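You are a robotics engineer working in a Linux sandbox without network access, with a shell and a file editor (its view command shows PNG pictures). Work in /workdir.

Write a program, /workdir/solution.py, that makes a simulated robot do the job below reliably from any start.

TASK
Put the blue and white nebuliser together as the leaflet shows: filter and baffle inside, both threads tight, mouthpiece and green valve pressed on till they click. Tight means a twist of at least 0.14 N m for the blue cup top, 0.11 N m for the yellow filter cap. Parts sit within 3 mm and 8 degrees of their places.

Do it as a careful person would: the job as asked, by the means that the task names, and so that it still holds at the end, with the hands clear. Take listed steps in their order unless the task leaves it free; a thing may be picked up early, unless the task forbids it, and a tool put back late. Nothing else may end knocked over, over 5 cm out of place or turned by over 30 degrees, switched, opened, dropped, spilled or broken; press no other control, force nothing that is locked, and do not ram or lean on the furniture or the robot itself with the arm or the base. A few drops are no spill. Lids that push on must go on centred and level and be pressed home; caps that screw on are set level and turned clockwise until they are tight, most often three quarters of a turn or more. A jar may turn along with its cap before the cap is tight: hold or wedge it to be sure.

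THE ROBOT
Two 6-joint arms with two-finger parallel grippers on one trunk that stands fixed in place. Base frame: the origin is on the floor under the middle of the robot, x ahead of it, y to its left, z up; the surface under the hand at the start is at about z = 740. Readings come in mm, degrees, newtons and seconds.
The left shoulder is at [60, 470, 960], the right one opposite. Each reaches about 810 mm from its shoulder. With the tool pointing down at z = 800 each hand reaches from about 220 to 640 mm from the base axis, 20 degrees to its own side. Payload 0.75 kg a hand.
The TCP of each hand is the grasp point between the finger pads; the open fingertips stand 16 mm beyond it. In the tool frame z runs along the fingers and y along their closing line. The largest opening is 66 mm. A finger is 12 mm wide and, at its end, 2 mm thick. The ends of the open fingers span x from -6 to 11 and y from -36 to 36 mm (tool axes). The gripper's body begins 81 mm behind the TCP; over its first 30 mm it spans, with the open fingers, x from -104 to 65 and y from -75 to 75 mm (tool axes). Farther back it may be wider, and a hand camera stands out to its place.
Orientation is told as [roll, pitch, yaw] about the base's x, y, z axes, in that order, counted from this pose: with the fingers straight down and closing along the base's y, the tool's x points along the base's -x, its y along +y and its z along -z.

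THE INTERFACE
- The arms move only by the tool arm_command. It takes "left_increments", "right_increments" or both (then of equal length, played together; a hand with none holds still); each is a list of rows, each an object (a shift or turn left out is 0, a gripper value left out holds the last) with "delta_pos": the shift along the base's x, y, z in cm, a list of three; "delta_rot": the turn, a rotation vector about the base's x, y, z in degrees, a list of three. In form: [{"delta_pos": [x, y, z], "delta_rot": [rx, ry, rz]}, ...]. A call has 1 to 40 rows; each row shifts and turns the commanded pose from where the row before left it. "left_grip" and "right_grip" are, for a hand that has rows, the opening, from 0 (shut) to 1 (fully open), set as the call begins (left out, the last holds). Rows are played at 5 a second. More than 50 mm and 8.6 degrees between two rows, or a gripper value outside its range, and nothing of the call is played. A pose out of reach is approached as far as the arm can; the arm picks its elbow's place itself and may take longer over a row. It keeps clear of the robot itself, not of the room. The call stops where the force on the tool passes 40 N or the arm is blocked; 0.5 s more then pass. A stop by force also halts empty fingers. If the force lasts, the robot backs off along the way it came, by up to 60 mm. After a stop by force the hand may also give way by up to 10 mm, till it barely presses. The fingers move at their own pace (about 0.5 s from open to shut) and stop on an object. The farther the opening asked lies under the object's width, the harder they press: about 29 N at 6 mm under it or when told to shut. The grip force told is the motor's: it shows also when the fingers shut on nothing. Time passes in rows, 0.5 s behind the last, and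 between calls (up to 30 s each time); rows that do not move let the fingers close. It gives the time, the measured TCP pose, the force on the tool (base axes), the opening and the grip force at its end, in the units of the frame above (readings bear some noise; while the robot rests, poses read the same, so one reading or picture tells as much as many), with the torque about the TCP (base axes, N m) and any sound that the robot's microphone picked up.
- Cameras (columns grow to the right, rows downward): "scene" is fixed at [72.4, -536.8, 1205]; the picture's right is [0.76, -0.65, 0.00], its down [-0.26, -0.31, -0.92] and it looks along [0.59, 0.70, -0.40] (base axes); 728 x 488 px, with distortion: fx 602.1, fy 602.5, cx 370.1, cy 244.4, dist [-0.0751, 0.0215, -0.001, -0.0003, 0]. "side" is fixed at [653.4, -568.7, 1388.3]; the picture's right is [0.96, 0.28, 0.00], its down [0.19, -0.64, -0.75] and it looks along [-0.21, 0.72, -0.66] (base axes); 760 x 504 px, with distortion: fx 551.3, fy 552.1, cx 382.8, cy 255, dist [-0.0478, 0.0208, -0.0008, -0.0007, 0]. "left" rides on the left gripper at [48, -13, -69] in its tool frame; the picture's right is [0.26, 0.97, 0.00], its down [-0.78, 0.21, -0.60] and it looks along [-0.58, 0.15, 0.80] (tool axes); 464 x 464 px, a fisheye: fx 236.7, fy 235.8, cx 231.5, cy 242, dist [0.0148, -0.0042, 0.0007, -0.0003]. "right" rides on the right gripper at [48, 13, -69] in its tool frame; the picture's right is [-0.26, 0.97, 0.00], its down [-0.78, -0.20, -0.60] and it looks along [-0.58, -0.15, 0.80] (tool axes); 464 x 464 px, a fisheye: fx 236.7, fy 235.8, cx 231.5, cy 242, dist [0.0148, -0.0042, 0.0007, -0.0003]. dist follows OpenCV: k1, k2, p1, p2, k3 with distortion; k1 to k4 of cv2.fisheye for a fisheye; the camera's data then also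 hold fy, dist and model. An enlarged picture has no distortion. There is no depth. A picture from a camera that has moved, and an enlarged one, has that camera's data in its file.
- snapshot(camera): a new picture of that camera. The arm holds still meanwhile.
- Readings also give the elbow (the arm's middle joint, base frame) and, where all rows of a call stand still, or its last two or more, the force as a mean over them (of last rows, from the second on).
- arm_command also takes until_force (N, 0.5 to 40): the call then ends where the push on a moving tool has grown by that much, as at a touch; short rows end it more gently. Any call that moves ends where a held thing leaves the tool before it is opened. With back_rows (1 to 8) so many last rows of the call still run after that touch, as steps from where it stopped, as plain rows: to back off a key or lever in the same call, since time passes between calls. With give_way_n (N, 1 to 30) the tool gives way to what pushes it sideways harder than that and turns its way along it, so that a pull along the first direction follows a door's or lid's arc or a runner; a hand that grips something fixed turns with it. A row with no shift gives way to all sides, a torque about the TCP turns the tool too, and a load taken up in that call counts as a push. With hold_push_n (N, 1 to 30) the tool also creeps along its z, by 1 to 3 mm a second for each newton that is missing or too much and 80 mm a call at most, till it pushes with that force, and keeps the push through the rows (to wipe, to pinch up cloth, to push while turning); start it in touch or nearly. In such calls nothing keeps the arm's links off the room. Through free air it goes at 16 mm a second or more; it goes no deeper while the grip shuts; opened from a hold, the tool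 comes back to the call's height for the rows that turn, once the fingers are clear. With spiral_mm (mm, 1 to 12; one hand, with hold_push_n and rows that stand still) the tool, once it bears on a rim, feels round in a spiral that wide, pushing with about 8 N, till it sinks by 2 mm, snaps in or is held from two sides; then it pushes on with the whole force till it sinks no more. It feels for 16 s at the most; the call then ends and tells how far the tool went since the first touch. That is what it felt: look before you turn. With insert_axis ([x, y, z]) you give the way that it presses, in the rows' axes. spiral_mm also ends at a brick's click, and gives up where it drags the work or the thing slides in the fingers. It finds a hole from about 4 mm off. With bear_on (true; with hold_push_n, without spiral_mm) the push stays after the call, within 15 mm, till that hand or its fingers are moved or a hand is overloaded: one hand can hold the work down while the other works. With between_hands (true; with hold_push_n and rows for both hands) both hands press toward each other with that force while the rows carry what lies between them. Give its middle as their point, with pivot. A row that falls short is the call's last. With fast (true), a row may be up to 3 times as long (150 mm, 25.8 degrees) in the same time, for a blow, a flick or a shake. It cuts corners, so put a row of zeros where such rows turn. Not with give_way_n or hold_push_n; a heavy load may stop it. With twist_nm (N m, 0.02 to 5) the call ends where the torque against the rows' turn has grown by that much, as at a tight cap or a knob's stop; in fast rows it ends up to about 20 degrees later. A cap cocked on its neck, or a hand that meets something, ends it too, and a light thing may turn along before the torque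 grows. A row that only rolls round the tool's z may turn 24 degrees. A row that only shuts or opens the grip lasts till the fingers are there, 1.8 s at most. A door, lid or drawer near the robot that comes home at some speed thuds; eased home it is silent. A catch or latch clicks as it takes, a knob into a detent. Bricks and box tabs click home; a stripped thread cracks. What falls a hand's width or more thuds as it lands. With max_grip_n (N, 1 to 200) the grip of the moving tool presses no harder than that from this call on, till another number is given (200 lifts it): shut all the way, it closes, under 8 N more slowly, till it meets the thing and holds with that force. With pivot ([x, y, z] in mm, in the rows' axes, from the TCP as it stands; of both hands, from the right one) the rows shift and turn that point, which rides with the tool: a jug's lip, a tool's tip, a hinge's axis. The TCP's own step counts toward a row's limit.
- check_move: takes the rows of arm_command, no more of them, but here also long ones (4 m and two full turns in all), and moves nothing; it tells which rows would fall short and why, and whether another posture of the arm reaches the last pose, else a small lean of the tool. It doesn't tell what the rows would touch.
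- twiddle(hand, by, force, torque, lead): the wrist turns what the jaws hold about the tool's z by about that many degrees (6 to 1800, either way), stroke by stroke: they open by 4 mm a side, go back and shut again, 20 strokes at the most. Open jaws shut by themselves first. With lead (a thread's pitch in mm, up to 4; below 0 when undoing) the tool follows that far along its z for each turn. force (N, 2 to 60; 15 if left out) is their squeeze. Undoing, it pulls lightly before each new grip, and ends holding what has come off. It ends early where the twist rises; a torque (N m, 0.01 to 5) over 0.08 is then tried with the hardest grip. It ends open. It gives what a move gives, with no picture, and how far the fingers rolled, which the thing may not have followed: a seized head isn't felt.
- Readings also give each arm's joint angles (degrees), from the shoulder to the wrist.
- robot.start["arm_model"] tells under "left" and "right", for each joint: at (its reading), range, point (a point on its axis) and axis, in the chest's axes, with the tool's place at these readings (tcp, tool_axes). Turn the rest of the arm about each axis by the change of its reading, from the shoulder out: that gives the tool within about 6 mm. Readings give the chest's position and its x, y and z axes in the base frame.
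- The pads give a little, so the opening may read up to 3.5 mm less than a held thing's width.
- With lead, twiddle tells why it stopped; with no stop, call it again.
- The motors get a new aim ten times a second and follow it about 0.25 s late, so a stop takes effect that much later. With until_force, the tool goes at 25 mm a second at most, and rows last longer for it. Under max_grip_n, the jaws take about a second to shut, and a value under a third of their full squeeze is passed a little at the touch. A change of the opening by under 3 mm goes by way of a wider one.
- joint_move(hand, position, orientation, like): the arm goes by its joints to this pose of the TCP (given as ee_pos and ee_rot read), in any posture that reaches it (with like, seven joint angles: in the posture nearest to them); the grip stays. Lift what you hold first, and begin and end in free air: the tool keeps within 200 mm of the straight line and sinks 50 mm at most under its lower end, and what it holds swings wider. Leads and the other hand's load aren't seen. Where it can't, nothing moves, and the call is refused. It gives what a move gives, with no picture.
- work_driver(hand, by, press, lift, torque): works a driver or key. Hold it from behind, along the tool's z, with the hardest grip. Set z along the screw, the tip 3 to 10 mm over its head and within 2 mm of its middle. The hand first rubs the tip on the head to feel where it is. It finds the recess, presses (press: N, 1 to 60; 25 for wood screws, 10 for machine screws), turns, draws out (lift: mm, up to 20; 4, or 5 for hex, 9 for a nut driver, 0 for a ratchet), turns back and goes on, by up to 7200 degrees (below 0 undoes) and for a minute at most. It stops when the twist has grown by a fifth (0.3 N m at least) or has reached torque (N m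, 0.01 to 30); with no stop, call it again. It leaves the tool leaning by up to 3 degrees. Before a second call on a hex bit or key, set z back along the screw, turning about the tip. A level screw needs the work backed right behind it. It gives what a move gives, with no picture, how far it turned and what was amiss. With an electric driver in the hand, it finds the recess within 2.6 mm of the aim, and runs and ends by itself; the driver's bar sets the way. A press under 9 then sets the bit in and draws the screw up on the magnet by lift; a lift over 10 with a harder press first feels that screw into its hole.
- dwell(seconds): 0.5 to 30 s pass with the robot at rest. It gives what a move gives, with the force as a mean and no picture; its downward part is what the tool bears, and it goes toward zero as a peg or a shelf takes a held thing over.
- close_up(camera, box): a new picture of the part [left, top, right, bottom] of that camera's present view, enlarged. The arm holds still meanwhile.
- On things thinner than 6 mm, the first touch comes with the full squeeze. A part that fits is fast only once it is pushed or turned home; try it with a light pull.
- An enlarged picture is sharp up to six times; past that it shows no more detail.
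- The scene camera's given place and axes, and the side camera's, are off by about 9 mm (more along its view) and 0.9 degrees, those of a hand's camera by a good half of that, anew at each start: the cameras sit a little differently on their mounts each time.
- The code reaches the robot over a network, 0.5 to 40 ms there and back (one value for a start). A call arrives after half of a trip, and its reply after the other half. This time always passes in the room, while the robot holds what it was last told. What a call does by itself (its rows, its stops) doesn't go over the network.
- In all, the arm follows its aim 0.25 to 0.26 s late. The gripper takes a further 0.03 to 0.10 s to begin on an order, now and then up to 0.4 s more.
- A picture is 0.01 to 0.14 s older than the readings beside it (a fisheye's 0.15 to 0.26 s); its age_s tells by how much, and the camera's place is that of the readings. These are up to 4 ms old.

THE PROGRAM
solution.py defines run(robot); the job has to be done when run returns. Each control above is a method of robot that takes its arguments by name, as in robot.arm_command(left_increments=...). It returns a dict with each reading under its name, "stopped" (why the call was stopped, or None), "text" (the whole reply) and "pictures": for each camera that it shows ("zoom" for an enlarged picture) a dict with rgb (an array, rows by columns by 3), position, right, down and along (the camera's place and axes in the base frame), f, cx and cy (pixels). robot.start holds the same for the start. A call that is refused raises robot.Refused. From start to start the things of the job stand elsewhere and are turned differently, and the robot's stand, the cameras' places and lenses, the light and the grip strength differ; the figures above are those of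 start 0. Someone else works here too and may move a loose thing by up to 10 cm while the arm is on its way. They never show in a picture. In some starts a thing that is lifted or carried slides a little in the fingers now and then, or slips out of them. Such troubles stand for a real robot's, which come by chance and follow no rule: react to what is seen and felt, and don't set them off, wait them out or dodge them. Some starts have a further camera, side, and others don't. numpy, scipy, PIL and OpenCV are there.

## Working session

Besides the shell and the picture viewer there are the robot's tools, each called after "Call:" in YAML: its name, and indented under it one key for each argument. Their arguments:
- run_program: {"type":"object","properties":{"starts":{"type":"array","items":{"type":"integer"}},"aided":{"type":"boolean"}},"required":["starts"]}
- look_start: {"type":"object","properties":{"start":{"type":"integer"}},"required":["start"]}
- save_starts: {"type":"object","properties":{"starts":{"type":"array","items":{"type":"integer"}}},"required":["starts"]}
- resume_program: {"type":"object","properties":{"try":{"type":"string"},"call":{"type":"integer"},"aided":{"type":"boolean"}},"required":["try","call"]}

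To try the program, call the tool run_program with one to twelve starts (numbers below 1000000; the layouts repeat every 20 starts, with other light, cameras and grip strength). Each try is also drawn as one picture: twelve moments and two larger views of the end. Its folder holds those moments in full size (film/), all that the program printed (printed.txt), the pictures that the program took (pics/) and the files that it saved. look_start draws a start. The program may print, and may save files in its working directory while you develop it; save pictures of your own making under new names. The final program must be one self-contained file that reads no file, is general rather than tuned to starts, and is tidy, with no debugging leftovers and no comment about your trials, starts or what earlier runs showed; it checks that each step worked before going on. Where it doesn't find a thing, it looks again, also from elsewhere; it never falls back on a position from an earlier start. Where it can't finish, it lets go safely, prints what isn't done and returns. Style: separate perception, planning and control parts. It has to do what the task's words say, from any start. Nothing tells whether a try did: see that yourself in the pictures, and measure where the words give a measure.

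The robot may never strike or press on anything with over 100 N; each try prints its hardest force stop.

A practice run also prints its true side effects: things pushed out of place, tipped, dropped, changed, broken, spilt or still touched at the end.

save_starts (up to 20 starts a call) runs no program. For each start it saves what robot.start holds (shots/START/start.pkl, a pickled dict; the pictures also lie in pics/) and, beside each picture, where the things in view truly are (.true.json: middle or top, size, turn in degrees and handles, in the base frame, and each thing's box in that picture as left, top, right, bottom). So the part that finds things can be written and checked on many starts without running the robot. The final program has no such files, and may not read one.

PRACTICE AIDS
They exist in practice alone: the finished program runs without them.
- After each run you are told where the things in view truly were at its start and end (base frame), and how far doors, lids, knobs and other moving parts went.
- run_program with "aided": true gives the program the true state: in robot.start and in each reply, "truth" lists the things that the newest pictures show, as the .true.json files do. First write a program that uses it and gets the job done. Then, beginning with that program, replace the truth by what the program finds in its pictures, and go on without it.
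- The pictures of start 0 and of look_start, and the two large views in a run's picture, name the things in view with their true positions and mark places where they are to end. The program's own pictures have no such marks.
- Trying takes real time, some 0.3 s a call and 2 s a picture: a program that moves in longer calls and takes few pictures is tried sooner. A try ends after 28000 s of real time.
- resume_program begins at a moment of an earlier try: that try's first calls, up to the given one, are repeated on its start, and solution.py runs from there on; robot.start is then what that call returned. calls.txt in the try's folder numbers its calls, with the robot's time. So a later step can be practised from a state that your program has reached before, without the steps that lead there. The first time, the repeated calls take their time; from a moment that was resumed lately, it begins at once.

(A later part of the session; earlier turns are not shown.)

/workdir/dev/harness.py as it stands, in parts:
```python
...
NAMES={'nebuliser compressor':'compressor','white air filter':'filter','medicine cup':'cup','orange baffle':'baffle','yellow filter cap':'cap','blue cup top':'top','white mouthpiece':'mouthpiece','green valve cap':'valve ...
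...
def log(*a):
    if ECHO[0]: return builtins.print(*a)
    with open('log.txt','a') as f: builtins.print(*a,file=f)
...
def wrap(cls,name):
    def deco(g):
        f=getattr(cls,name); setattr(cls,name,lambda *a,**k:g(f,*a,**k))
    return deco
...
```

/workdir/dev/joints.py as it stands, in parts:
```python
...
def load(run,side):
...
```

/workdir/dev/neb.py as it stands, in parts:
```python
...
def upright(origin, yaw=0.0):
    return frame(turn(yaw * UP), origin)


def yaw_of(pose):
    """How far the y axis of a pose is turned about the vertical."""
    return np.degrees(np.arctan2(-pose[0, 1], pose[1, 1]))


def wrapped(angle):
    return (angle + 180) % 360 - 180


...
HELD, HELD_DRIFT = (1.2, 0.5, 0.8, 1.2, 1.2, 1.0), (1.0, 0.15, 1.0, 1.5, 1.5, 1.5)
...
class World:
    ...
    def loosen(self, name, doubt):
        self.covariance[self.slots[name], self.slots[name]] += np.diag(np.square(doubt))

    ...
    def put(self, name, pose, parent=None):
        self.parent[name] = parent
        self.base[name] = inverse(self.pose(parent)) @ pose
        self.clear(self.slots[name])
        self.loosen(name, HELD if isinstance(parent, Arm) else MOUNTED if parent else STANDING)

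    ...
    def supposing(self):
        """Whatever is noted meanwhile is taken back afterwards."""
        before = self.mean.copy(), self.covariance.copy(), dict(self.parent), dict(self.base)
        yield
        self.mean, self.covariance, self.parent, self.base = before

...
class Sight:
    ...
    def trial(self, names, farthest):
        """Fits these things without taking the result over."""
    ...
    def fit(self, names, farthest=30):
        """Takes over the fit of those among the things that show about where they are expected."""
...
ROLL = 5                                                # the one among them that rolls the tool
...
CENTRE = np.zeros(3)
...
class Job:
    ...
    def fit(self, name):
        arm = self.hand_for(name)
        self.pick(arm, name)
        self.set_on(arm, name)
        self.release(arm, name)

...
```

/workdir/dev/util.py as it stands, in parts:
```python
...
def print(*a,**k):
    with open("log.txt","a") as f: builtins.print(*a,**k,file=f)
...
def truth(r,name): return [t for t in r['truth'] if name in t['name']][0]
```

Call:
run_program:
  starts: [3,14]
  aided: true

```text
start 3: the program ran to its end; ended at 1409 s after 841 calls; force stops 0; side effects: none; picture: runs/044_start3/film.png
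truly, at the start (base frame, mm): nebuliser compressor middle [525.0, -7.0, 776.0], turned -87.0 degrees; white air filter middle [505.0, -205.0, 756.0], turned -90.0 degrees; medicine cup middle [591.0, 153.0, 775.0], turned -91.0 degrees; orange baffle middle [509.0, 155.0, 769.0], turned -91.0 degrees; yellow filter cap middle [585.0, -205.0, 757.0], turned -90.0 degrees; blue cup top middle [511.0, 248.0, 764.0], turned -91.0 degrees; white mouthpiece middle [588.0, 246.0, 765.0], turned -91.0 degrees; green valve cap middle [552.0, 202.0, 752.0], turned -91.0 degrees; air filter tray middle [545.0, -205.0, 746.0], turned -90.0 degrees; nebuliser parts tray middle [552.0, 202.0, 748.0], turned -91.0 degrees
truly, at the end (base frame, mm): nebuliser compressor middle [331.0, -32.0, 776.0], turned -82.0 degrees; white air filter middle [346.0, -79.0, 814.0], turned -102.0 degrees; medicine cup middle [334.0, 7.0, 817.0], turned -73.0 degrees; orange baffle middle [334.0, 6.0, 839.0], turned -65.0 degrees; yellow filter cap middle [346.0, -80.0, 816.0], turned -96.0 degrees; blue cup top middle [334.0, 7.0, 858.0], turned 84.0 degrees; white mouthpiece middle [317.0, 4.0, 888.0], turned -81.0 degrees; green valve cap middle [334.0, 7.0, 908.0], turned -107.0 degrees; air filter tray middle [545.0, -205.0, 746.0], turned -90.0 degrees; nebuliser parts tray middle [552.0, 202.0, 748.0], turned -92.0 degrees
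truly, parts that move: baby oil bottle flip lid turns from 0 (shut) to 150 (open) degrees: -0 at the start, -0 to -0 on the way, -0 at the end
Could not draw the compressor within reach: injected haul.
Could not put the filter in: injected sink filter.
Could not set the filter cap on: injected sink cap.
Could not screw the filter cap tight: injected wring 2.
Could not stand the cup in its holder: injected sink cup.
Could not put the baffle in: injected sink baffle.
Could not set the cup top on: injected sink top.
Could not screw the cup top tight: injected wring 8.
Could not press the mouthpiece on: injected sink mouthpiece.
Could not press the valve on: injected sink valve.
The nebuliser is put together.

start 14: the program ran to its end; ended at 1430 s after 844 calls; force stops 0; side effects: none; picture: runs/044_start14/film.png
truly, at the start (base frame, mm): nebuliser compressor middle [539.0, -17.0, 776.0], turned -92.0 degrees; white air filter middle [505.0, -205.0, 756.0], turned -90.0 degrees; medicine cup middle [580.0, 140.0, 775.0], turned -95.0 degrees; orange baffle middle [498.0, 147.0, 769.0], turned -95.0 degrees; yellow filter cap middle [585.0, -205.0, 757.0], turned -90.0 degrees; blue cup top middle [507.0, 240.0, 764.0], turned -95.0 degrees; white mouthpiece middle [583.0, 233.0, 765.0], turned -95.0 degrees; green valve cap middle [545.0, 191.0, 752.0], turned -95.0 degrees; nebuliser parts tray middle [545.0, 191.0, 748.0], turned -95.0 degrees; air filter tray middle [545.0, -205.0, 746.0], turned -90.0 degrees
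truly, at the end (base frame, mm): nebuliser compressor middle [333.0, -36.0, 776.0], turned -83.0 degrees; white air filter middle [347.0, -84.0, 814.0], turned -100.0 degrees; medicine cup middle [336.0, 3.0, 817.0], turned -82.0 degrees; orange baffle middle [337.0, 3.0, 839.0], turned -65.0 degrees; yellow filter cap middle [347.0, -85.0, 816.0], turned -85.0 degrees; blue cup top middle [336.0, 3.0, 858.0], turned 75.0 degrees; white mouthpiece middle [320.0, -2.0, 888.0], turned -73.0 degrees; green valve cap middle [336.0, 3.0, 908.0], turned -96.0 degrees; nebuliser parts tray middle [541.0, 194.0, 748.0], turned -96.0 degrees; air filter tray middle [543.0, -206.0, 746.0], turned -90.0 degrees
Could not draw the compressor within reach: injected haul.
Could not put the filter in: injected sink filter.
Could not set the filter cap on: injected sink cap.
Could not screw the filter cap tight: injected wring 2.
Could not stand the cup in its holder: injected sink cup.
Could not put the baffle in: injected sink baffle.
Could not set the cup top on: injected sink top.
Could not screw the cup top tight: injected wring 8.
Could not press the mouthpiece on: injected sink mouthpiece.
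Could not press the valve on: injected sink valve.
The nebuliser is put together.
```

```bash
cd /workdir; sed -n '/injected sink mouthpiece/,$p' runs/044_start14/log.txt | grep -E "mouthpiece|compressor sh|TROUBLE|CHECK|sunk|snap|valve " | cut -c1-200 | tail -62
```

```text
TROUBLE Could not press the mouthpiece on: injected sink mouthpiece.
       sunk mouthpiece [287.1 198.9 -94.6] tilt [0.5 0.1] went [ 0.3  0.3 -7.1]
     +compressor sh 0.47 sc 0.92 [339.1 -33.2 739. ] yaw -82.5  TRUE [333. -36. 740.] yaw -83.0 tilt 0
        candidates ['mouthpiece'] 0.87
LOOK #719 left ('mouthpiece', 'mouthpiece') 1.4s err [-0.3 -0.  -0.2 -1.3  0.4  1.4  1.  -1.5 -0.7 -0.  -0.1 -0.   0.  -0.  -0. ]
     +valve      sh 1.00 sc 0.80 [545.7 199.2 744.5] yaw -0.0  TRUE [542. 194. 744.] yaw -96.0 tilt 0
     +mouthpiece sh 1.00 sc 0.87 [604.1 238.6 743.8] yaw -95.0  TRUE [599.9 231.2 744. ] yaw -96.0 tilt 0
LOOK #722 left ('mouthpiece',) 0.3s err [-0.3 -0.  -0.1 -1.3  0.4  1.4  1.  -1.5 -0.9 -0.3  0.2  0.1 -0.  -0.   0. ]
     +valve      sh 1.00 sc 0.87 [545.6 199.1 744.5] yaw -0.0  TRUE [542. 194. 744.] yaw -96.0 tilt 0
     +mouthpiece sh 1.00 sc 0.90 [602.8 238.1 744.7] yaw -95.1  TRUE [599.9 231.2 744. ] yaw -96.0 tilt 0
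LOOK #725 left ('mouthpiece',) 0.3s err [-0.3 -0.  -0.2 -1.3  0.3  1.4  1.1 -1.5 -1.  -0.1  0.1  0.2 -0.  -0.  -0. ]
     +valve      sh 1.00 sc 0.84 [545.4 199.2 744.5] yaw -0.0  TRUE [542. 194. 744.] yaw -96.0 tilt 0
     +mouthpiece sh 1.00 sc 0.84 [602.7 238.  744.8] yaw -95.1  TRUE [599.9 231.2 744. ] yaw -96.0 tilt 0
        candidates mouthpiece NONE 0.35 0.37 0.34 0.34 0.34 0.17 0.35 0.26 0.36 0.10 0.15 0.20 0.26 0.07 0.12 0.15 0.21 0.17 0.19 0.24
NOTE sought in hand mouthpiece False
     +compressor sh 0.44 sc 0.92 [339.1 -33.6 738.9] yaw -82.4  TRUE [333. -36. 740.] yaw -83.0 tilt 0
     -mouthpiece sh 0.67 sc 0.42 [341.3   5.8 904.3] yaw -82.4 in left [ 3.5  0.  27.9] tilt [-8.2  0. ] TRUE [336.3   4.  903. ] yaw -73.0 tilt 2
        candidates mouthpiece NONE 0.41 0.40 0.34 0.45 0.39 0.23 0.44 0.31 0.45 0.22 0.15 0.21 0.11 0.11 0.18 0.15 0.25 0.19 0.18 0.29
NOTE sought in hand mouthpiece False
     +compressor sh 0.42 sc 0.93 [339.  -33.5 738.9] yaw -82.4  TRUE [333. -36. 740.] yaw -83.0 tilt 0
     -mouthpiece sh 0.68 sc 0.48 [340.8   2.1 886.2] yaw -82.7 in left [ 3.5  0.  27.9] tilt [-8.2  0. ] TRUE [336.3   0.7 885. ] yaw -74.0 tilt 3
  #747 1281.3 l 4 [332.0, 3.2, 893.6] [-0.1, -6.6, 6.2] F [-0.8, -0.4, 5.7] T [-0.03, -0.06, -0.04] w 24.6 32.7  ['heard: snap', 'stops so far: 1']
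       sunk mouthpiece [ 0.6 -0.4 29.1] tilt [0.3 0.5] went [  0.9  -0.7 -13.5]
LOOK #755 left ('mouthpiece',) 0.6s err [-0.3 -0.  -0.1 -1.3  0.4  1.4  1.1 -1.4 -0.8 -0.   0.2 -0.   0.  -0.   0. ]
     +compressor sh 0.54 sc 0.93 [339.  -33.7 738.9] yaw -82.4  TRUE [333. -36. 740.] yaw -83.0 tilt 0
     +mouthpiece sh 1.00 sc 0.70 [340.8   4.5 864.8] yaw -72.2 in top [-0.1 -0.3 28.4] tilt [0.8 0. ] TRUE [336.3   2.  866. ] yaw -73.0 tilt 0
CHECKPOINT 10 755
     +valve      sh 1.00 sc 0.76 [545.5 199.6 744.6] yaw -0.0  TRUE [542. 194. 744.] yaw -96.0 tilt 0
     +valve      sh 1.00 sc 0.81 [545.4 199.6 744.6] yaw -0.0  TRUE [542. 194. 744.] yaw -96.0 tilt 0
     +compressor sh 0.42 sc 0.94 [338.8 -33.7 738.9] yaw -82.5  TRUE [333. -36. 740.] yaw -83.0 tilt 0
     +valve      sh 0.54 sc 0.78 [342.    1.8 935.5] yaw 8.9 in left [-0.6  0.1 19.3] tilt [-0.5  0.5] TRUE [337.   0. 937.] yaw -97.0 tilt 0
     +mouthpiece sh 0.84 sc 0.62 [340.6   4.5 864.8] yaw -72.2 in top [-0.2 -0.2 28.5] tilt [0.8 0.1] TRUE [336.3   2.  866. ] yaw -73.0 tilt 0
     +compressor sh 0.41 sc 0.94 [339.  -33.9 738.9] yaw -82.5  TRUE [333. -36. 740.] yaw -83.0 tilt 0
     +valve      sh 0.54 sc 0.81 [342.6   5.3 916.7] yaw 8.9 in left [-0.5  0.1 19.3] tilt [-0.6  0.6] TRUE [337.   3. 918.] yaw -97.0 tilt 1
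     +mouthpiece sh 0.75 sc 0.54 [340.7   4.3 864.8] yaw -72.2 in top [-0.2  0.  28.6] tilt [ 0.8 -0.1] TRUE [336.3   2.  866. ] yaw -73.0 tilt 0
TROUBLE Could not press the valve on: injected sink valve.
       sunk valve [-122.7  255.3 -119.9] tilt [-0.7 -0.4] went [ 0.2  0.1 -7.4]
     +compressor sh 0.44 sc 0.92 [339.3 -33.8 738.9] yaw -82.5  TRUE [333. -36. 740.] yaw -83.0 tilt 0
     +mouthpiece sh 1.00 sc 0.79 [341.    4.5 864.9] yaw -72.1 in top [-0.2  0.2 28.7] tilt [ 0.6 -0.1] TRUE [336.3   2.  866. ] yaw -73.0 tilt 0
     +valve      sh 1.00 sc 0.80 [545.5 198.3 744.1] yaw 0.0  TRUE [541. 193. 744.] yaw -105.0 tilt 0
     +valve      sh 1.00 sc 0.77 [545.3 198.5 744.3] yaw 0.0  TRUE [541. 193. 744.] yaw -105.0 tilt 0
     +valve      sh 1.00 sc 0.75 [544.8 198.7 744.5] yaw 0.0  TRUE [541. 193. 744.] yaw -105.0 tilt 0
     +compressor sh 0.43 sc 0.94 [339.2 -33.8 738.9] yaw -82.5  TRUE [333. -36. 740.] yaw -83.0 tilt 0
     +mouthpiece sh 0.84 sc 0.64 [340.9   4.5 864.9] yaw -72.1 in top [-0.3  0.2 28.7] tilt [ 0.7 -0.1] TRUE [336.3   2.  866. ] yaw -73.0 tilt 0
     +valve      sh 0.55 sc 0.82 [341.9   4.3 933.3] yaw 9.5 in left [ 1.9  0.  19.3] tilt [-0.9  0.5] TRUE [337.   2. 935.] yaw -96.0 tilt 0
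     +compressor sh 0.42 sc 0.94 [339.3 -34.  738.9] yaw -82.5  TRUE [333. -36. 740.] yaw -83.0 tilt 0
     +mouthpiece sh 0.78 sc 0.59 [341.    4.3 864.9] yaw -72.1 in top [-0.3  0.2 28.8] tilt [ 0.7 -0.1] TRUE [336.3   2.  866. ] yaw -73.0 tilt 0
     +valve      sh 0.55 sc 0.80 [342.8   2.8 916.9] yaw 9.4 in left [ 2.   0.  19.3] tilt [-1.2  0.6] TRUE [337.   1. 919.] yaw -96.0 tilt 1
  #835 1417.4 l 4 [335.2, -0.2, 916.8] [-0.7, -0.6, -21.6] F [0.7, -0.7, 12.7] T [-0.02, 0.02, -0.04] w 20.6 33.3  ['heard: snap', 'stops so far: 1']
       sunk valve [ 1.3  0.1 32.9] tilt [-0.5 -0.3] went [  0.5  -0.7 -12.8]
     +compressor sh 0.44 sc 0.93 [339.3 -33.6 738.9] yaw -82.5  TRUE [333. -36. 740.] yaw -83.0 tilt 0
     +mouthpiece sh 0.74 sc 0.63 [340.9   4.7 864.9] yaw -72.1 in top [-0.3  0.3 28.8] tilt [ 0.8 -0.2] TRUE [336.3   3.  866. ] yaw -73.0 tilt 0
     +valve      sh 1.00 sc 0.73 [341.1   4.8 898.6] yaw 9.3 in mouthpiece [-0.1 -0.1 33.7] tilt [-0.1  0.3] TRUE [336.   3. 900.] yaw -96.0 tilt 0
CHECKPOINT 11 843
CHECKPOINT 12 844
```

```bash
cd /workdir; sed -n '/LOOK #725/,/#747/p' runs/044_start14/log.txt | cut -c1-170; ls runs/044_start14/ov | tail -22 | head -12 | tr '\n' ' '; python3 - <<'E'
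import pickle,json
L=pickle.load(open('/workdir/runs/044_start14/log.pkl','rb'))
last=None
for n in range(715,750):
    for t in L[n][2].get('truth') or []:
        if 'mouthpiece' in t['name']:
            s=(t['centre'],t['yaw'],t.get('tilt'),t['foot_top_z'])
            if s!=last: print(n,L[n][0],s)
            last=s
E
```

```text
LOOK #725 left ('mouthpiece',) 0.3s err [-0.3 -0.  -0.2 -1.3  0.3  1.4  1.1 -1.5 -1.  -0.1  0.1  0.2 -0.  -0.  -0. ]
     +valve      sh 1.00 sc 0.84 [545.4 199.2 744.5] yaw -0.0  TRUE [542. 194. 744.] yaw -96.0 tilt 0
     +mouthpiece sh 1.00 sc 0.84 [602.7 238.  744.8] yaw -95.1  TRUE [599.9 231.2 744. ] yaw -96.0 tilt 0
  #726 1233.9 l 7 [599.3, 232.4, 785.2] [-1.4, -8.1, -6.1] F [0.9, 0.3, 1.1] T [0.02, 0.08, -0.01] w 47.6 0.1  ['stops so far: 1']
  #727 1235.9 l 7 [598.8, 234.2, 774.6] [-1.0, -7.8, -6.0] F [1.2, -1.2, 1.4] T [0.03, 0.07, 0.03] w 47.6 0.3  ['stops so far: 1']
  #728 1237.8 l 7 [597.0, 232.4, 772.7] [-1.0, -7.6, -6.4] F [-1.7, 1.4, 0.3] T [-0.04, 0.05, 0.01] w 47.6 0.0  ['stops so far: 1']
  #729 1239.8 l 7 [596.8, 234.1, 773.5] [-0.8, -7.5, -6.2] F [-1.3, -0.4, 0.3] T [0.0, 0.12, 0.0] w 47.6 0.1  ['stops so far: 1']
  #730 1241.7 l 7 [598.2, 232.7, 773.2] [-1.0, -8.0, -6.3] F [1.4, -0.5, 0.2] T [0.02, 0.06, 0.0] w 47.6 0.0  ['stops so far: 1']
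         settled in 4 miss [-0.2 -0.2  1.5] turn [-0.   0.2  0. ]
  #731 1242.6 l 1 [598.1, 232.7, 773.0] [-0.9, -8.0, -6.3] F [0.1, -0.5, 3.6] T [-0.06, -0.01, 0.04] w 24.4 32.9 {'left_grip': 0.0} ['stops so far: 1']
  #732 1244.6 l 7 [595.5, 232.9, 795.2] [-0.9, -7.6, -6.1] F [0.6, -0.1, -3.2] T [-0.02, -0.11, 0.01] w 24.6 32.5  ['stops so far: 1']
  #733 1246.6 l 7 [596.1, 232.3, 875.1] [-0.9, -7.6, -6.1] F [0.6, 0.8, -2.5] T [-0.03, -0.07, -0.02] w 24.6 33.0  ['stops so far: 1']
  #734 1251.0 l 19 [333.1, 3.0, 931.9] [-0.4, -7.4, 6.0] F [-2.3, 5.0, -1.2] T [-0.08, 0.0, -0.01] w 24.6 33.1  ['stops so far: 1']
  #735 1251.7 l 1 [333.0, 2.5, 931.7] [-0.4, -7.4, 6.0] F [-1.9, 5.9, -0.8] T [-0.1, -0.02, 0.01] w 24.6 33.3  ['stops so far: 1']
        candidates mouthpiece NONE 0.35 0.37 0.34 0.34 0.34 0.17 0.35 0.26 0.36 0.10 0.15 0.20 0.26 0.07 0.12 0.15 0.21 0.17 0.19 0.24
NOTE sought in hand mouthpiece False
LOOK #736 left ('compressor',) 7.5s err [-0.3 -0.  -0.1 -1.3  0.4  1.4  1.1 -1.5 -0.9 -0.1  0.2 -0.1 -0.1 -0.   0. ]
     +compressor sh 0.44 sc 0.92 [339.1 -33.6 738.9] yaw -82.4  TRUE [333. -36. 740.] yaw -83.0 tilt 0
     +cap        sh 1.00 sc 0.84 [354.  -82.5 800.2] yaw -6.9 in compressor [50.5  8.3 61.2] tilt [ 0.2 -0.5] TRUE [347. -85. 802.] yaw -85.0 tilt 0
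     -top        sh 0.24 sc 0.12 [341.    5.1 836.4] yaw 7.3 in cup [-0.4  0.5 51.1] tilt [ 0.1 -0.1] TRUE [335.   3. 838.] yaw 75.0 tilt 0
     -mouthpiece sh 0.67 sc 0.42 [341.3   5.8 904.3] yaw -82.4 in left [ 3.5  0.  27.9] tilt [-8.2  0. ] TRUE [336.3   4.  903. ] yaw -73.0 tilt 2
  #737 1260.8 l 5 [332.5, -0.6, 913.8] [-1.1, -7.2, 5.8] F [-0.1, -1.5, 1.6] T [0.09, 0.05, 0.0] w 24.6 32.8  ['stops so far: 1']
  #738 1261.5 l 1 [332.4, -0.6, 913.5] [-1.0, -7.2, 5.8] F [-0.5, -0.1, 1.2] T [0.05, 0.05, 0.02] w 24.6 32.7  ['stops so far: 1']
        candidates mouthpiece NONE 0.41 0.40 0.34 0.45 0.39 0.23 0.44 0.31 0.45 0.22 0.15 0.21 0.11 0.11 0.18 0.15 0.25 0.19 0.18 0.29
NOTE sought in hand mouthpiece False
LOOK #739 left ('compressor',) 8.8s err [-0.3 -0.  -0.1 -1.3  0.4  1.4  1.1 -1.5 -0.8 -0.1 -0.  -0.1 -0.   0.  -0. ]
     +compressor sh 0.42 sc 0.93 [339.  -33.5 738.9] yaw -82.4  TRUE [333. -36. 740.] yaw -83.0 tilt 0
     +cap        sh 1.00 sc 0.84 [353.9 -82.5 800.1] yaw -6.9 in compressor [50.5  8.3 61.2] tilt [ 0.2 -0.5] TRUE [347. -85. 802.] yaw -85.0 tilt 0
     -top        sh 0.15 sc 0.18 [340.9   5.2 836.4] yaw 7.3 in cup [-0.4  0.5 51.1] tilt [ 0.1 -0.1] TRUE [335.   3. 838.] yaw 75.0 tilt 0
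     -mouthpiece sh 0.68 sc 0.48 [340.8   2.1 886.2] yaw -82.7 in left [ 3.5  0.  27.9] tilt [-8.2  0. ] TRUE [336.3   0.7 885. ] yaw -74.0 tilt 3
  #740 1272.3 l 7 [331.8, 1.8, 906.2] [-0.7, -6.9, 6.2] F [0.6, -0.5, 1.1] T [0.04, 0.07, 0.05] w 24.6 33.1  ['stops so far: 1']
  #741 1274.3 l 7 [332.7, 1.2, 905.0] [-0.5, -6.6, 6.1] F [-0.3, -0.9, 1.2] T [0.06, 0.03, -0.03] w 24.6 33.0  ['stops so far: 1']
  #742 1276.2 l 7 [332.3, 2.5, 906.3] [-0.5, -6.7, 6.4] F [-0.3, 0.1, 1.1] T [0.05, 0.06, 0.0] w 24.6 32.7  ['stops so far: 1']
         settled in 3 miss [ 0.3 -0.5 -0.1] turn [ 0.1 -0.4 -0.3]
  #743 1277.2 l 2 [332.6, 2.0, 902.4] [-0.6, -6.8, 6.4] F [0.3, -1.2, 3.2] T [0.04, 0.05, 0.02] w 24.6 32.7  ['stops so far: 1']
  #744 1278.1 l 2 [332.8, 1.1, 901.1] [-0.9, -6.9, 6.3] F [-0.1, -0.3, 3.5] T [0.06, 0.03, 0.0] w 24.6 33.3  ['stops so far: 1']
  #745 1279.0 l 2 [332.8, 1.3, 900.0] [-0.8, -6.9, 6.3] F [-0.1, -0.6, 4.7] T [0.07, 0.03, 0.0] w 24.6 33.2  ['stops so far: 1']
  #746 1280.0 l 2 [332.9, 1.2, 899.8] [-0.8, -6.9, 6.3] F [0.6, 0.3, 5.1] T [0.08, 0.09, -0.01] w 24.6 33.1  ['stops so far: 1']
  #747 1281.3 l 4 [332.0, 3.2, 893.6] [-0.1, -6.6, 6.2] F [-0.8, -0.4, 5.7] T [-0.03, -0.06, -0.04] w 24.6 32.7  ['heard: snap', 'stops so far: 1']
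678.jpg 681.jpg 689.jpg 692.jpg 716.jpg 719.jpg 722.jpg 725.jpg 736.jpg 739.jpg 755.jpg 759.jpg 715 arm_command ([583.0, 233.0, 765.0], -96.0, 0, [744.0, 787.0])
732 arm_command ([580.0, 231.0, 787.0], -86.0, 2, [765.0, 809.0])
733 arm_command ([581.0, 231.0, 867.0], -85.0, 2, [845.0, 889.0])
734 arm_command ([320.0, 0.0, 926.0], -73.0, 2, [904.0, 948.0])
735 arm_command ([320.0, -1.0, 926.0], -73.0, 2, [903.0, 948.0])
737 arm_command ([320.0, -4.0, 908.0], -74.0, 3, [886.0, 930.0])
738 arm_command ([320.0, -4.0, 908.0], -74.0, 3, [885.0, 930.0])
740 arm_command ([319.0, -2.0, 901.0], -73.0, 2, [878.0, 923.0])
741 arm_command ([320.0, -3.0, 899.0], -73.0, 2, [877.0, 921.0])
742 arm_command ([319.0, -1.0, 901.0], -73.0, 2, [879.0, 923.0])
743 arm_command ([320.0, -2.0, 897.0], -73.0, 2, [875.0, 919.0])
744 arm_command ([320.0, -3.0, 895.0], -73.0, 2, [873.0, 918.0])
745 arm_command ([320.0, -3.0, 894.0], -73.0, 2, [872.0, 916.0])
747 arm_command ([319.0, -1.0, 888.0], -73.0, 1, [866.0, 910.0])
748 arm_command ([320.0, -3.0, 888.0], -73.0, 1, [866.0, 910.0])
749 arm_command ([320.0, -2.0, 887.0], -73.0, 1, [866.0, 909.0])
```

```bash
cd /workdir; cat > dev/truthslides.py <<'E'
"""changes of held parts relative to the hand, from the logged truth"""
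import sys,glob,pickle,numpy as np
sys.path.insert(0,'/workdir/dev')
from scipy.spatial.transform import Rotation as Ro
W={'white air filter':14.5,'medicine cup':39.2,'orange baffle':8.4,'yellow filter cap':30.4,'blue cup top':43,'white mouthpiece':24.5,'green valve cap':21.1}
for d in sorted(sum([glob.glob('/workdir/runs/%s_start*'%a) for a in sys.argv[1:]],[])):
    try: L=pickle.load(open(d+'/log.pkl','rb'))
    except Exception: continue
    prev={}; out=[]; T={}; lifts=0
    for n,(name,k,r) in enumerate(L):
        if 'left_ee_pos' not in r: continue
        fresh={t['name']:t for t in r.get('truth') or []}
        for h in ('left','right'):
            p=np.array(r[h+'_ee_pos']); R=Ro.from_euler('xyz',r[h+'_ee_rot'],degrees=True)
            cur=None
            for nm,w in W.items():
                t=fresh.get(nm)
                if t and r[h+'_grip_force']>10 and abs(r[h+'_gripper_width']-w)<2 and np.linalg.norm(np.array(t['centre'])-p)<45:
                    cur=(nm,R.inv().apply(np.array(t['centre'])-p),t['yaw']-r[h+'_ee_rot'][2],t.get('tilt'),p,np.array(r[h+'_ee_rot']))
            a=prev.get(h)
            if cur and a and a[0]==cur[0] and 'twist_nm' not in k and abs(r[h+'_torque'][2])<.15:
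                dp=cur[1]-a[1]; dy=(cur[2]-a[2]+180)%360-180; far=np.linalg.norm(cur[4]-a[4])>150
                if cur[4][2]-a[4][2]>15 and a[4][2]<810: lifts+=1
                if np.linalg.norm(dp)>(6 if far else 2.6) or abs(dy)>(5 if far else 3): out.append('#%d %s d%s yaw %.0f tilt %s>%s z%.0f>%.0f'%(n,cur[0].split()[-1],np.round(dp,1),dy,a[3],cur[3],a[4][2],cur[4][2]))
            if cur or r[h+'_grip_force']<10: prev[h]=cur
    print(d.split('/')[-1],lifts,' | '.join(out)[:400])
E
python3 dev/truthslides.py 034 035 036 037 038 043 044
```

```text
034_start0 12 #59 filter d[ 2.5  1.1 -0.7] yaw -1 tilt 1>1 z873>871 | #219 baffle d[-3.8 -0.6 -0.5] yaw 1 tilt 0>1 z930>928 | #430 cap d[-1.9 -0.6  0. ] yaw -24 tilt 1>1 z958>952
034_start1 12 #54 filter d[-0.3  0.7  0.9] yaw -25 tilt 0>1 z773>798 | #59 filter d[-2.4  1.   1.1] yaw -0 tilt 1>1 z868>865 | #96 cap d[-2.7  1.5  0.3] yaw -0 tilt 1>1 z875>874 | #186 cup d[-2.8 -1.  -0.4] yaw 0 tilt 1>0 z879>880
034_start4 12 #96 cap d[-2.1  3.3 -0.5] yaw 1 tilt 0>2 z874>879 | #341 cup d[ 0.5  0.  -0.4] yaw -4 tilt 2>1 z831>830 | #353 cup d[-0.1 -0.6 -0.2] yaw -4 tilt 3>2 z832>832
034_start5 12 #169 cup d[-1.1 -2.3  0.6] yaw 0 tilt 1>1 z881>880 | #206 baffle d[-2.6 -1.7 -1.1] yaw -0 tilt 1>1 z930>929 | #321 cup d[ 0.1  0.6 -0.2] yaw -3 tilt 2>1 z834>834 | #325 cup d[-0.1  0.  -0.2] yaw -3 tilt 2>1 z834>834 | #329 cup d[-0.  -0.2  0. ] yaw -3 tilt 2>1 z833>833 | #410 cap d[-0.5 -2.1 -0.2] yaw -24 tilt 0>1 z898>957 | #411 cap d[-1.5 -2.4  0.1] yaw -0 tilt 1>1 z957>952
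035_start10 12 
035_start11 12 #97 cap d[-1.9  1.7 -0.8] yaw -0 tilt 1>1 z878>876 | #220 baffle d[-3.7 -1.7  0.6] yaw -0 tilt 0>1 z929>927 | #433 cap d[-0.2  0.4 -0.2] yaw -24 tilt 0>0 z787>895 | #434 cap d[-1.7 -2.2  0.4] yaw -1 tilt 0>1 z895>955
035_start12 12 #98 cap d[-1.5  2.1 -0.6] yaw -1 tilt 1>1 z878>878
035_start13 2 
035_start14 12 #57 filter d[-2.3  2.4 -0.4] yaw 0 tilt 1>0 z872>869 | #96 cap d[-1.5  2.9 -0.4] yaw -0 tilt 1>1 z878>880 | #185 cup d[ 0.  -0.2  0.2] yaw -11 tilt 0>0 z854>854 | #220 baffle d[ 0.5 -0.2  0.5] yaw 29 tilt 1>1 z896>888 | #384 mouthpiece d[ 0.4  2.3 -0.3] yaw -7 tilt 1>5 z934>929
035_start15 8 #180 cup d[-2.9 -0.9 -0.5] yaw -0 tilt 1>1 z880>880 | #219 baffle d[-2.5  0.7  0.7] yaw 0 tilt 0>0 z930>926
035_start8 0 
035_start9 11 #267 top d[-0.5  0.8 -0.6] yaw -11 tilt 0>0 z894>910
036_start13 12 #262 top d[-0.5  0.7  0.6] yaw -7 tilt 0>1 z908>906 | #269 top d[0.3 0.  0.2] yaw -3 tilt 1>2 z886>886 | #442 cap d[-0.3  0.2  0.3] yaw -20 tilt 1>2 z957>955 | #455 cap d[ 0.3  0.2 -0.6] yaw 11 tilt 1>1 z932>930
036_start15 12 #228 baffle d[-2.6  0.4 -0.6] yaw 0 tilt 1>1 z930>926
036_start16 12 #58 filter d[-2.6  2.1  0.7] yaw -0 tilt 1>1 z868>867
036_start17 0 
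036_start18 12 
036_start19 12 #412 mouthpiece d[ 2.3  1.7 -0.5] yaw 0 tilt 0>1 z900>937
036_start3 12 #195 cup d[-0.8 -0.1 -0. ] yaw -7 tilt 0>1 z840>837 | #390 mouthpiece d[-0.1 -1.6 -1. ] yaw 7 tilt 1>0 z799>895 | #443 cap d[0.1 0.4 0.9] yaw -24 tilt 1>2 z932>931
036_start6 12 #245 baffle d[-1.7 -1.9  1.4] yaw 0 tilt 0>1 z928>928
036_start7 12 #60 filter d[-1.6  2.   0.6] yaw 0 tilt 1>1 z867>868
036_start8 12 #176 cup d[-0.8 -3.3 -0.2] yaw -0 tilt 1>1 z883>883 | #216 baffle d[-2.2 -2.   0.8] yaw -0 tilt 0>1 z931>930 | #253 top d[-0.5 -2.9 -0.1] yaw -0 tilt 0>0 z893>908
037_start1021 12 #179 cup d[-2.2 -1.2 -1.2] yaw -0 tilt 1>1 z882>877 | #215 baffle d[-1.7 -0.8  0.4] yaw 6 tilt 1>1 z931>926 | #442 cap d[-2.  -1.2 -0. ] yaw -22 tilt 1>1 z955>949
037_start10798 12 #60 filter d[ 0.3 -1.5 -1. ] yaw 26 tilt 1>1 z870>868
037_start11860 12 #117 cap d[-0.7 -0.9  0.8] yaw 3 tilt 1>5 z838>834 | #234 baffle d[-2.6 -0.9  0.7] yaw 1 tilt 0>1 z932>931 | #460 cap d[0.8 0.9 3.1] yaw 0 tilt 1>0 z920>916
037_start17 2 
037_start2046 12 #216 cup d[-1.  -2.4  0.8] yaw -0 tilt 0>1 z882>880 | #254 baffle d[-1.6 -2.4  1.1] yaw 1 tilt 0>1 z925>926
037_start3112 12 
037_start4177 12 #245 baffle d[ 1.3  2.4 -0.3] yaw 1 tilt 0>0 z932>928
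037_start5230 12 #259 top d[-0.1  0.6  0.7] yaw -10 tilt 0>0 z907>905
037_start6389 12 
037_start7403 12 #213 baffle d[1.4 1.  0.7] yaw 25 tilt 1>1 z930>926
037_start8554 12 #62 filter d[-1.6  2.7  0. ] yaw 1 tilt 0>1 z874>871
037_start9675 12 #192 cup d[-1.1  0.5 -0.3] yaw -4 tilt 0>1 z855>855 | #226 baffle d[-2.2 -1.2  1. ] yaw -1 tilt 0>0 z894>925 | #396 mouthpiece d[ 0.7  1.6 -0.5] yaw -5 tilt 0>1 z772>796 | #457 cap d[0.4 0.1 3.1] yaw -2 tilt 0>0 z918>915
038_start1021 12 #225 baffle d[0.5 0.2 0.1] yaw 24 tilt 1>1 z890>889
038_start17 12 #58 filter d[ 1.9  0.6 -0.1] yaw -23 tilt 0>0 z850>870 | #175 cup d[ 0.9  4.7 -0.5] yaw 6 tilt 0>1 z860>896 | #183 cup d[ 0.7 -0.  -0.2] yaw 4 tilt 1>0 z858>857
038_start4177 12 
043_start14 8 #77 filter d[ 0.3 -0.3  0.2] yaw -23 tilt 0>0 z802>842 | #151 cap d[ 0.6  0.6 -0.9] yaw 12 tilt 1>0 z789>801
043_start3 8 
044_start14 24 #210 cap d[-4.   5.6 -0.7] yaw 11 tilt 1>1 z811>879 | #402 baffle d[ 0.7 -1.2 -0.6] yaw 19 tilt 0>1 z902>832 | #440 baffle d[-0.3  1.  -2.5] yaw -1 tilt 1>0 z890>890 | #732 mouthpiece d[-0.2 -2.2 -0.3] yaw 10 tilt 0>2 z773>795 | #772 cap d[0.6 1.8 1.1] yaw -9 tilt 0>0 z868>954
044_start3 23 #350 cup d[1.1 2.1 0.2] yaw 8 tilt 1>0 z859>891 | #384 baffle d[0.5 1.9 0.2] yaw 12 tilt 0>0 z882>931 | #387 baffle d[-0.1  0.5 -3.1] yaw -2 tilt 0>1 z931>897 | #469 top d[1.6 1.4 0.5] yaw -20 tilt 0>1 z849>908 | #483 top d[-0.7 -0.4 -0.6] yaw 11 tilt 1>1 z794>778 | #695 mouthpiece d[-1.2 -0.7 -0.4] yaw -5 tilt 2>3 z939>864 | #784 cap d[ 1.  -0.   0.3] yaw -24 tilt 1>1 z929>962
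```

```bash
cd /workdir; python3 - <<'E'
import glob,pickle,numpy as np
out=[]
for d in sorted(glob.glob('/workdir/runs/03[4-8]_start*')+glob.glob('/workdir/runs/044_start*')):
    L=pickle.load(open(d+'/log.pkl','rb')); T={}
    for n,k,r in L:
        for t in r.get('truth') or []: T[t['name']]=t
    m,c=T.get('white mouthpiece'),T['nebuliser compressor']
    if m and m['centre'][2]>880: out.append('%s:%+d'%(d.split('/')[-1].replace('start',''),m['yaw']-c['yaw']))
print(' '.join(out))
E
grep -E "cup  .* in left|#17[2-9]" runs/038_start17/log.txt | cut -c1-190; grep -E "cap  .* in right|#2(0[7-9]|1[0-2]) " runs/044_start14/log.txt | cut -c1-190;  grep -E "mouthpiece .* in left" runs/035_start14/log.txt runs/036_start3/log.txt runs/037_start9675/log.txt | cut -c1-220
```

```text
034_0:+0 034_1:+0 034_4:+1 034_5:+0 035_10:+2 035_11:+0 035_12:+0 035_14:-1 035_9:-1 036_13:-2 036_15:+0 036_16:-1 036_18:-1 036_19:-1 036_3:+0 036_6:+0 036_7:+0 036_8:-1 037_1021:+0 037_10798:-2 037_11860:-1 037_2046:+0 037_3112:+0 037_4177:+0 037_5230:-1 037_6389:+0 037_7403:+0 037_8554:+0 037_9675:+0 038_1021:-1 038_17:+0 038_4177:+0 044_14:+10 044_3:+1
  #172 319.1 l 1 [579.5, 142.4, 796.7] [1.5, -16.3, -33.6] F [-0.2, 0.2, 1.8] T [0.02, 0.07, -0.03] w 39.8 24.4 {'left_grip': 0.0} 
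  #173 321.1 l 7 [578.5, 142.8, 820.5] [1.4, -15.7, -33.5] F [0.1, 0.9, -3.0] T [-0.04, -0.05, -0.03] w 39.8 25.1  
  #174 322.6 l 5 [578.6, 143.1, 860.0] [1.4, -16.1, -33.4] F [0.9, 0.5, -2.0] T [-0.02, -0.1, -0.01] w 39.8 25.1  
  #175 326.1 l 15 [344.5, 3.1, 896.4] [-1.0, -17.1, -21.7] F [0.9, -2.8, -1.3] T [-0.06, 0.02, -0.01] w 39.3 24.2  
  #176 326.8 l 1 [344.2, 2.9, 896.7] [-1.0, -17.1, -21.7] F [1.8, -2.8, -1.8] T [-0.11, 0.06, 0.0] w 39.3 23.8  
LOOK #177 left ('compressor',) 0.7s err [-1.2  0.2  0.   1.7  2.1 -0.3  2.2 -3.2  1.1 -0.1  0.1  0.  -0.   0.1  0. ]
     +cup        sh 0.72 sc 0.69 [350.8   9.  843.9] yaw 11.2 in left [ 9.9 -0.1 49.1] tilt [-14.   -0.1] TRUE [352.  10. 843.] yaw -72.0 tilt 1
  #178 329.2 l 6 [340.7, 5.2, 864.2] [-0.7, -16.9, -21.9] F [-0.2, -0.1, 1.6] T [0.06, 0.08, 0.02] w 39.3 23.3  
  #179 329.9 l 1 [340.5, 5.3, 863.5] [-0.7, -16.9, -21.9] F [1.3, -0.7, 0.4] T [0.06, 0.06, 0.01] w 39.3 23.4  
     +cup        sh 0.72 sc 0.72 [347.3  12.  810.7] yaw 11.2 in left [10.  -0.1 49. ] tilt [-14.   0.] TRUE [349.  13. 810.] yaw -72.0 tilt 0
     +cap        sh 0.60 sc 0.90 [354.5 -80.3 854.6] yaw -6.6 in right [ 2.7 -0.1 24.8] tilt [-8.5 -0.1] TRUE [349. -84. 855.] yaw -96.0 tilt 0
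     +cap        sh 0.60 sc 0.90 [350.5 -81.3 831.6] yaw -6.8 in right [ 3.  -0.1 24.7] tilt [-9.  -0.2] TRUE [346. -85. 832.] yaw -97.0 tilt 1
  #207 313.1 r 1 [582.6, -210.9, 767.6] [1.1, -5.2, 24.8] F [-1.8, -1.7, 3.4] T [-0.01, -0.08, -0.02] w 30.8 33.0 {'right_grip': 0.0} ['stops so far: 1']
  #208 315.1 r 7 [581.1, -211.5, 790.6] [1.1, -4.7, 24.8] F [-0.1, 0.4, -1.6] T [0.07, -0.11, -0.01] w 30.8 33.2  ['stops so far: 1']
  #209 316.5 r 4 [581.6, -211.4, 810.9] [1.2, -4.7, 24.8] F [0.3, -1.1, -2.5] T [0.01, -0.12, 0.02] w 30.8 33.1  ['stops so far: 1']
  #210 319.8 r 14 [349.2, -95.2, 879.1] [-0.5, -5.6, 17.8] F [0.7, 1.6, -2.6] T [0.09, 0.0, 0.02] w 30.0 30.8  ['stops so far: 1']
  #211 320.6 r 1 [349.1, -95.1, 879.3] [-0.5, -5.6, 17.7] F [1.3, 1.8, -1.7] T [0.04, -0.06, 0.0] w 30.0 31.4  ['stops so far: 1']
LOOK #212 right ('compressor',) 0.2s err [ 0.8  0.1  0.1 -1.  -3.1 -0.9 -0.8  1.  -1.  -0.  -0.1  0.   0.1 -0.   0. ]
     +cap        sh 0.60 sc 0.91 [350.5 -83.8 854. ] yaw -6.7 in right [ 4.3 -0.1 24. ] tilt [-7.7  0. ] TRUE [345. -87. 855.] yaw -85.0 tilt 1
     +cap        sh 0.60 sc 0.92 [352.9 -79.5 832.3] yaw -6.5 in right [ 4.5 -0.1 23.9] tilt [-8.  0.] TRUE [348. -83. 833.] yaw -85.0 tilt 1
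runs/035_start14/log.txt:     +mouthpiece sh 0.68 sc 0.82 [599.9 238.  769.6] yaw -95.0 in left [ 3.6  0.2 29.5] tilt [-9.1 -0. ] TRUE [597.9 231.2 768. ] yaw -96.0 tilt 1
runs/035_start14/log.txt:     +mouthpiece sh 0.70 sc 0.72 [336.5   7.9 900.6] yaw -96.2 in left [ 3.6  0.5 30.1] tilt [-7.3 -0.2] TRUE [331.8   4.6 897. ] yaw -98.0 tilt 5
runs/035_start14/log.txt:     +mouthpiece sh 0.69 sc 0.76 [337.9   4.3 885.9] yaw -90.5 in left [ 3.4  0.5 30.2] tilt [-6.8 -0.5] TRUE [334.    1.4 884. ] yaw -92.0 tilt 3
runs/036_start3/log.txt:     +mouthpiece sh 0.70 sc 0.84 [602.3 243.2 768.8] yaw -92.1 in left [ 5.1  0.1 29.3] tilt [-9.5  0.5] TRUE [606.  244.4 768. ] yaw -92.0 tilt 1
runs/036_start3/log.txt:     +mouthpiece sh 0.68 sc 0.81 [330.5   6.4 902.2] yaw -77.2 in left [ 5.2 -0.2 29.6] tilt [-9.2  1.1] TRUE [333.6   8.8 901. ] yaw -77.0 tilt 2
runs/036_start3/log.txt:     +mouthpiece sh 0.68 sc 0.81 [329.1   2.2 883.8] yaw -84.6 in left [ 5.3 -0.2 29.7] tilt [-9.3  1.1] TRUE [332.9   4.5 883. ] yaw -85.0 tilt 2
runs/037_start9675/log.txt:     +mouthpiece sh 0.68 sc 0.82 [607.6 235.3 768.2] yaw -97.7 in left [ 3.3  0.2 29.2] tilt [-11.5   0.5] TRUE [604.8 241.6 768. ] yaw -98.0 tilt 1
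runs/037_start9675/log.txt:     +mouthpiece sh 0.68 sc 0.78 [339.9  14.2 901.5] yaw -87.0 in left [ 3.3  0.1 29.4] tilt [-11.6   0.6] TRUE [339.   18.9 901. ] yaw -87.0 tilt 2
runs/037_start9675/log.txt:     +mouthpiece sh 0.69 sc 0.76 [341.8  11.  887.3] yaw -86.9 in left [ 3.3 -0.  29.3] tilt [-11.6   1.1] TRUE [340.   15.9 886. ] yaw -87.0 tilt 3
```

```bash
cd /workdir; cat > dev/replay.py <<'E'
"""replays a logged run from a checkpoint with a fake robot"""
from harness import *
import copy
class Fake:
    Refused=KeyError
    def __init__(s,L,n): s.L=L; s.n=n; s.start=L[0][2]; s.truth={}
    def __getattr__(s,name):
        if name.startswith('__'): raise AttributeError(name)
        def f(**k):
            s.n+=1
            if s.n>=len(s.L) or s.L[s.n][0]!=name: raise EOFError('diverged at %d'%s.n)
            r=s.L[s.n][2]
            for t in r.get('truth') or []:
                if t['name'] in NAMES: s.truth[NAMES[t['name']]]=t
            return r
        return f
def load(d,k):
    L=pickle.load(open(d+'/log.pkl','rb')); n,job=pickle.load(open(d+'/ck_%02d.pkl'%k,'rb')); R=Fake(L,n); job.failures=(Trouble,KeyError)
    for a in job.arms.values(): a.robot=R; a.clockwise=-a.sign*np.eye(6)[ROLL]
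    return R,job
E
cat > /tmp/t3.py <<'E'
import sys; sys.path.insert(0,'/workdir/dev')
from replay import *
os.chdir('/tmp')
@wrap(Sight,'update')
def _(f,S,wanted,radius):
    seen=f(S,wanted,radius); W=S.world; par=W.parent.get('mouthpiece')
    if par is not None:
        pose=W.pose('mouthpiece'); res=[]
        for a in (-40,-30,-22,-16,-12,-8,-4,0,4,8,12,16,22,30,40):
            with W.supposing():
                W.put('mouthpiece',pose@upright(CENTRE,a),par)
                if isinstance(par,Arm): W.loosen('mouthpiece',HELD_DRIFT)
                o,m,c=S.trial(['mouthpiece'],30); W.mean=m
                res.append('%d>%d:%.2f'%(a,round(wrapped(yaw_of(W.pose('mouthpiece'))-yaw_of(pose))),o['mouthpiece'].score))
        print(S.arm.robot.n,getattr(par,'side',par),' '.join(res))
    return seen
for d in ('038_start17','038_start4177','038_start1021'):
    R,job=load('/workdir/runs/'+d,9); print(d)
    try: job.fit('mouthpiece')
    except EOFError as e: print(e)
E
python3 /tmp/t3.py
```

```text
038_start17
390 left -40>-41:0.35 -30>-31:0.31 -22>-22:0.32 -16>-15:0.36 -12>-11:0.39 -8>0:0.83 -4>0:0.82 0>0:0.82 4>0:0.83 8>0:0.82 12>10:0.47 16>17:0.39 22>22:0.38 30>30:0.34 40>39:0.34
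393 left -40>-40:0.34 -30>-31:0.29 -22>-22:0.31 -16>-15:0.35 -12>-12:0.37 -8>0:0.79 -4>0:0.80 0>0:0.80 4>0:0.80 8>0:0.79 12>10:0.46 16>11:0.46 22>22:0.37 30>31:0.33 40>39:0.29
408 top -40>-38:0.49 -30>-37:0.47 -22>-21:0.48 -16>-13:0.55 -12>-13:0.56 -8>0:0.79 -4>0:0.79 0>0:0.79 4>0:0.80 8>0:0.80 12>0:0.79 16>16:0.48 22>25:0.41 30>33:0.44 40>38:0.42
038_start4177
411 left -40>-40:0.28 -30>-31:0.26 -22>-22:0.29 -16>-16:0.32 -12>-12:0.35 -8>0:0.80 -4>0:0.79 0>0:0.79 4>0:0.80 8>0:0.80 12>10:0.40 16>16:0.31 22>23:0.30 30>31:0.27 40>40:0.31
414 left -40>-40:0.30 -30>-30:0.28 -22>-22:0.30 -16>-16:0.32 -12>-12:0.35 -8>0:0.76 -4>0:0.76 0>0:0.76 4>0:0.76 8>0:0.75 12>12:0.37 16>13:0.37 22>22:0.33 30>30:0.27 40>39:0.30
432 top -40>-40:0.44 -30>-32:0.42 -22>-20:0.47 -16>-14:0.51 -12>-13:0.52 -8>0:0.79 -4>0:0.79 0>0:0.79 4>0:0.79 8>0:0.79 12>0:0.79 16>16:0.45 22>23:0.42 30>33:0.42 40>37:0.41
038_start1021
402 left -40>-40:0.31 -30>-30:0.32 -22>-22:0.32 -16>-16:0.37 -12>-12:0.40 -8>0:0.81 -4>0:0.81 0>0:0.81 4>0:0.81 8>0:0.80 12>10:0.50 16>16:0.39 22>22:0.34 30>30:0.34 40>40:0.27
405 left -40>-40:0.32 -30>-31:0.36 -22>-21:0.36 -16>-16:0.40 -12>-12:0.42 -8>0:0.78 -4>0:0.78 0>0:0.78 4>0:0.79 8>0:0.78 12>12:0.44 16>12:0.42 22>22:0.32 30>29:0.31 40>39:0.29
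419 top -40>-40:0.41 -30>-28:0.45 -22>-27:0.47 -16>-8:0.59 -12>0:0.78 -8>0:0.78 -4>0:0.78 0>0:0.78 4>0:0.78 8>0:0.78 12>0:0.78 16>16:0.47 22>30:0.48 30>31:0.48 40>41:0.41
```

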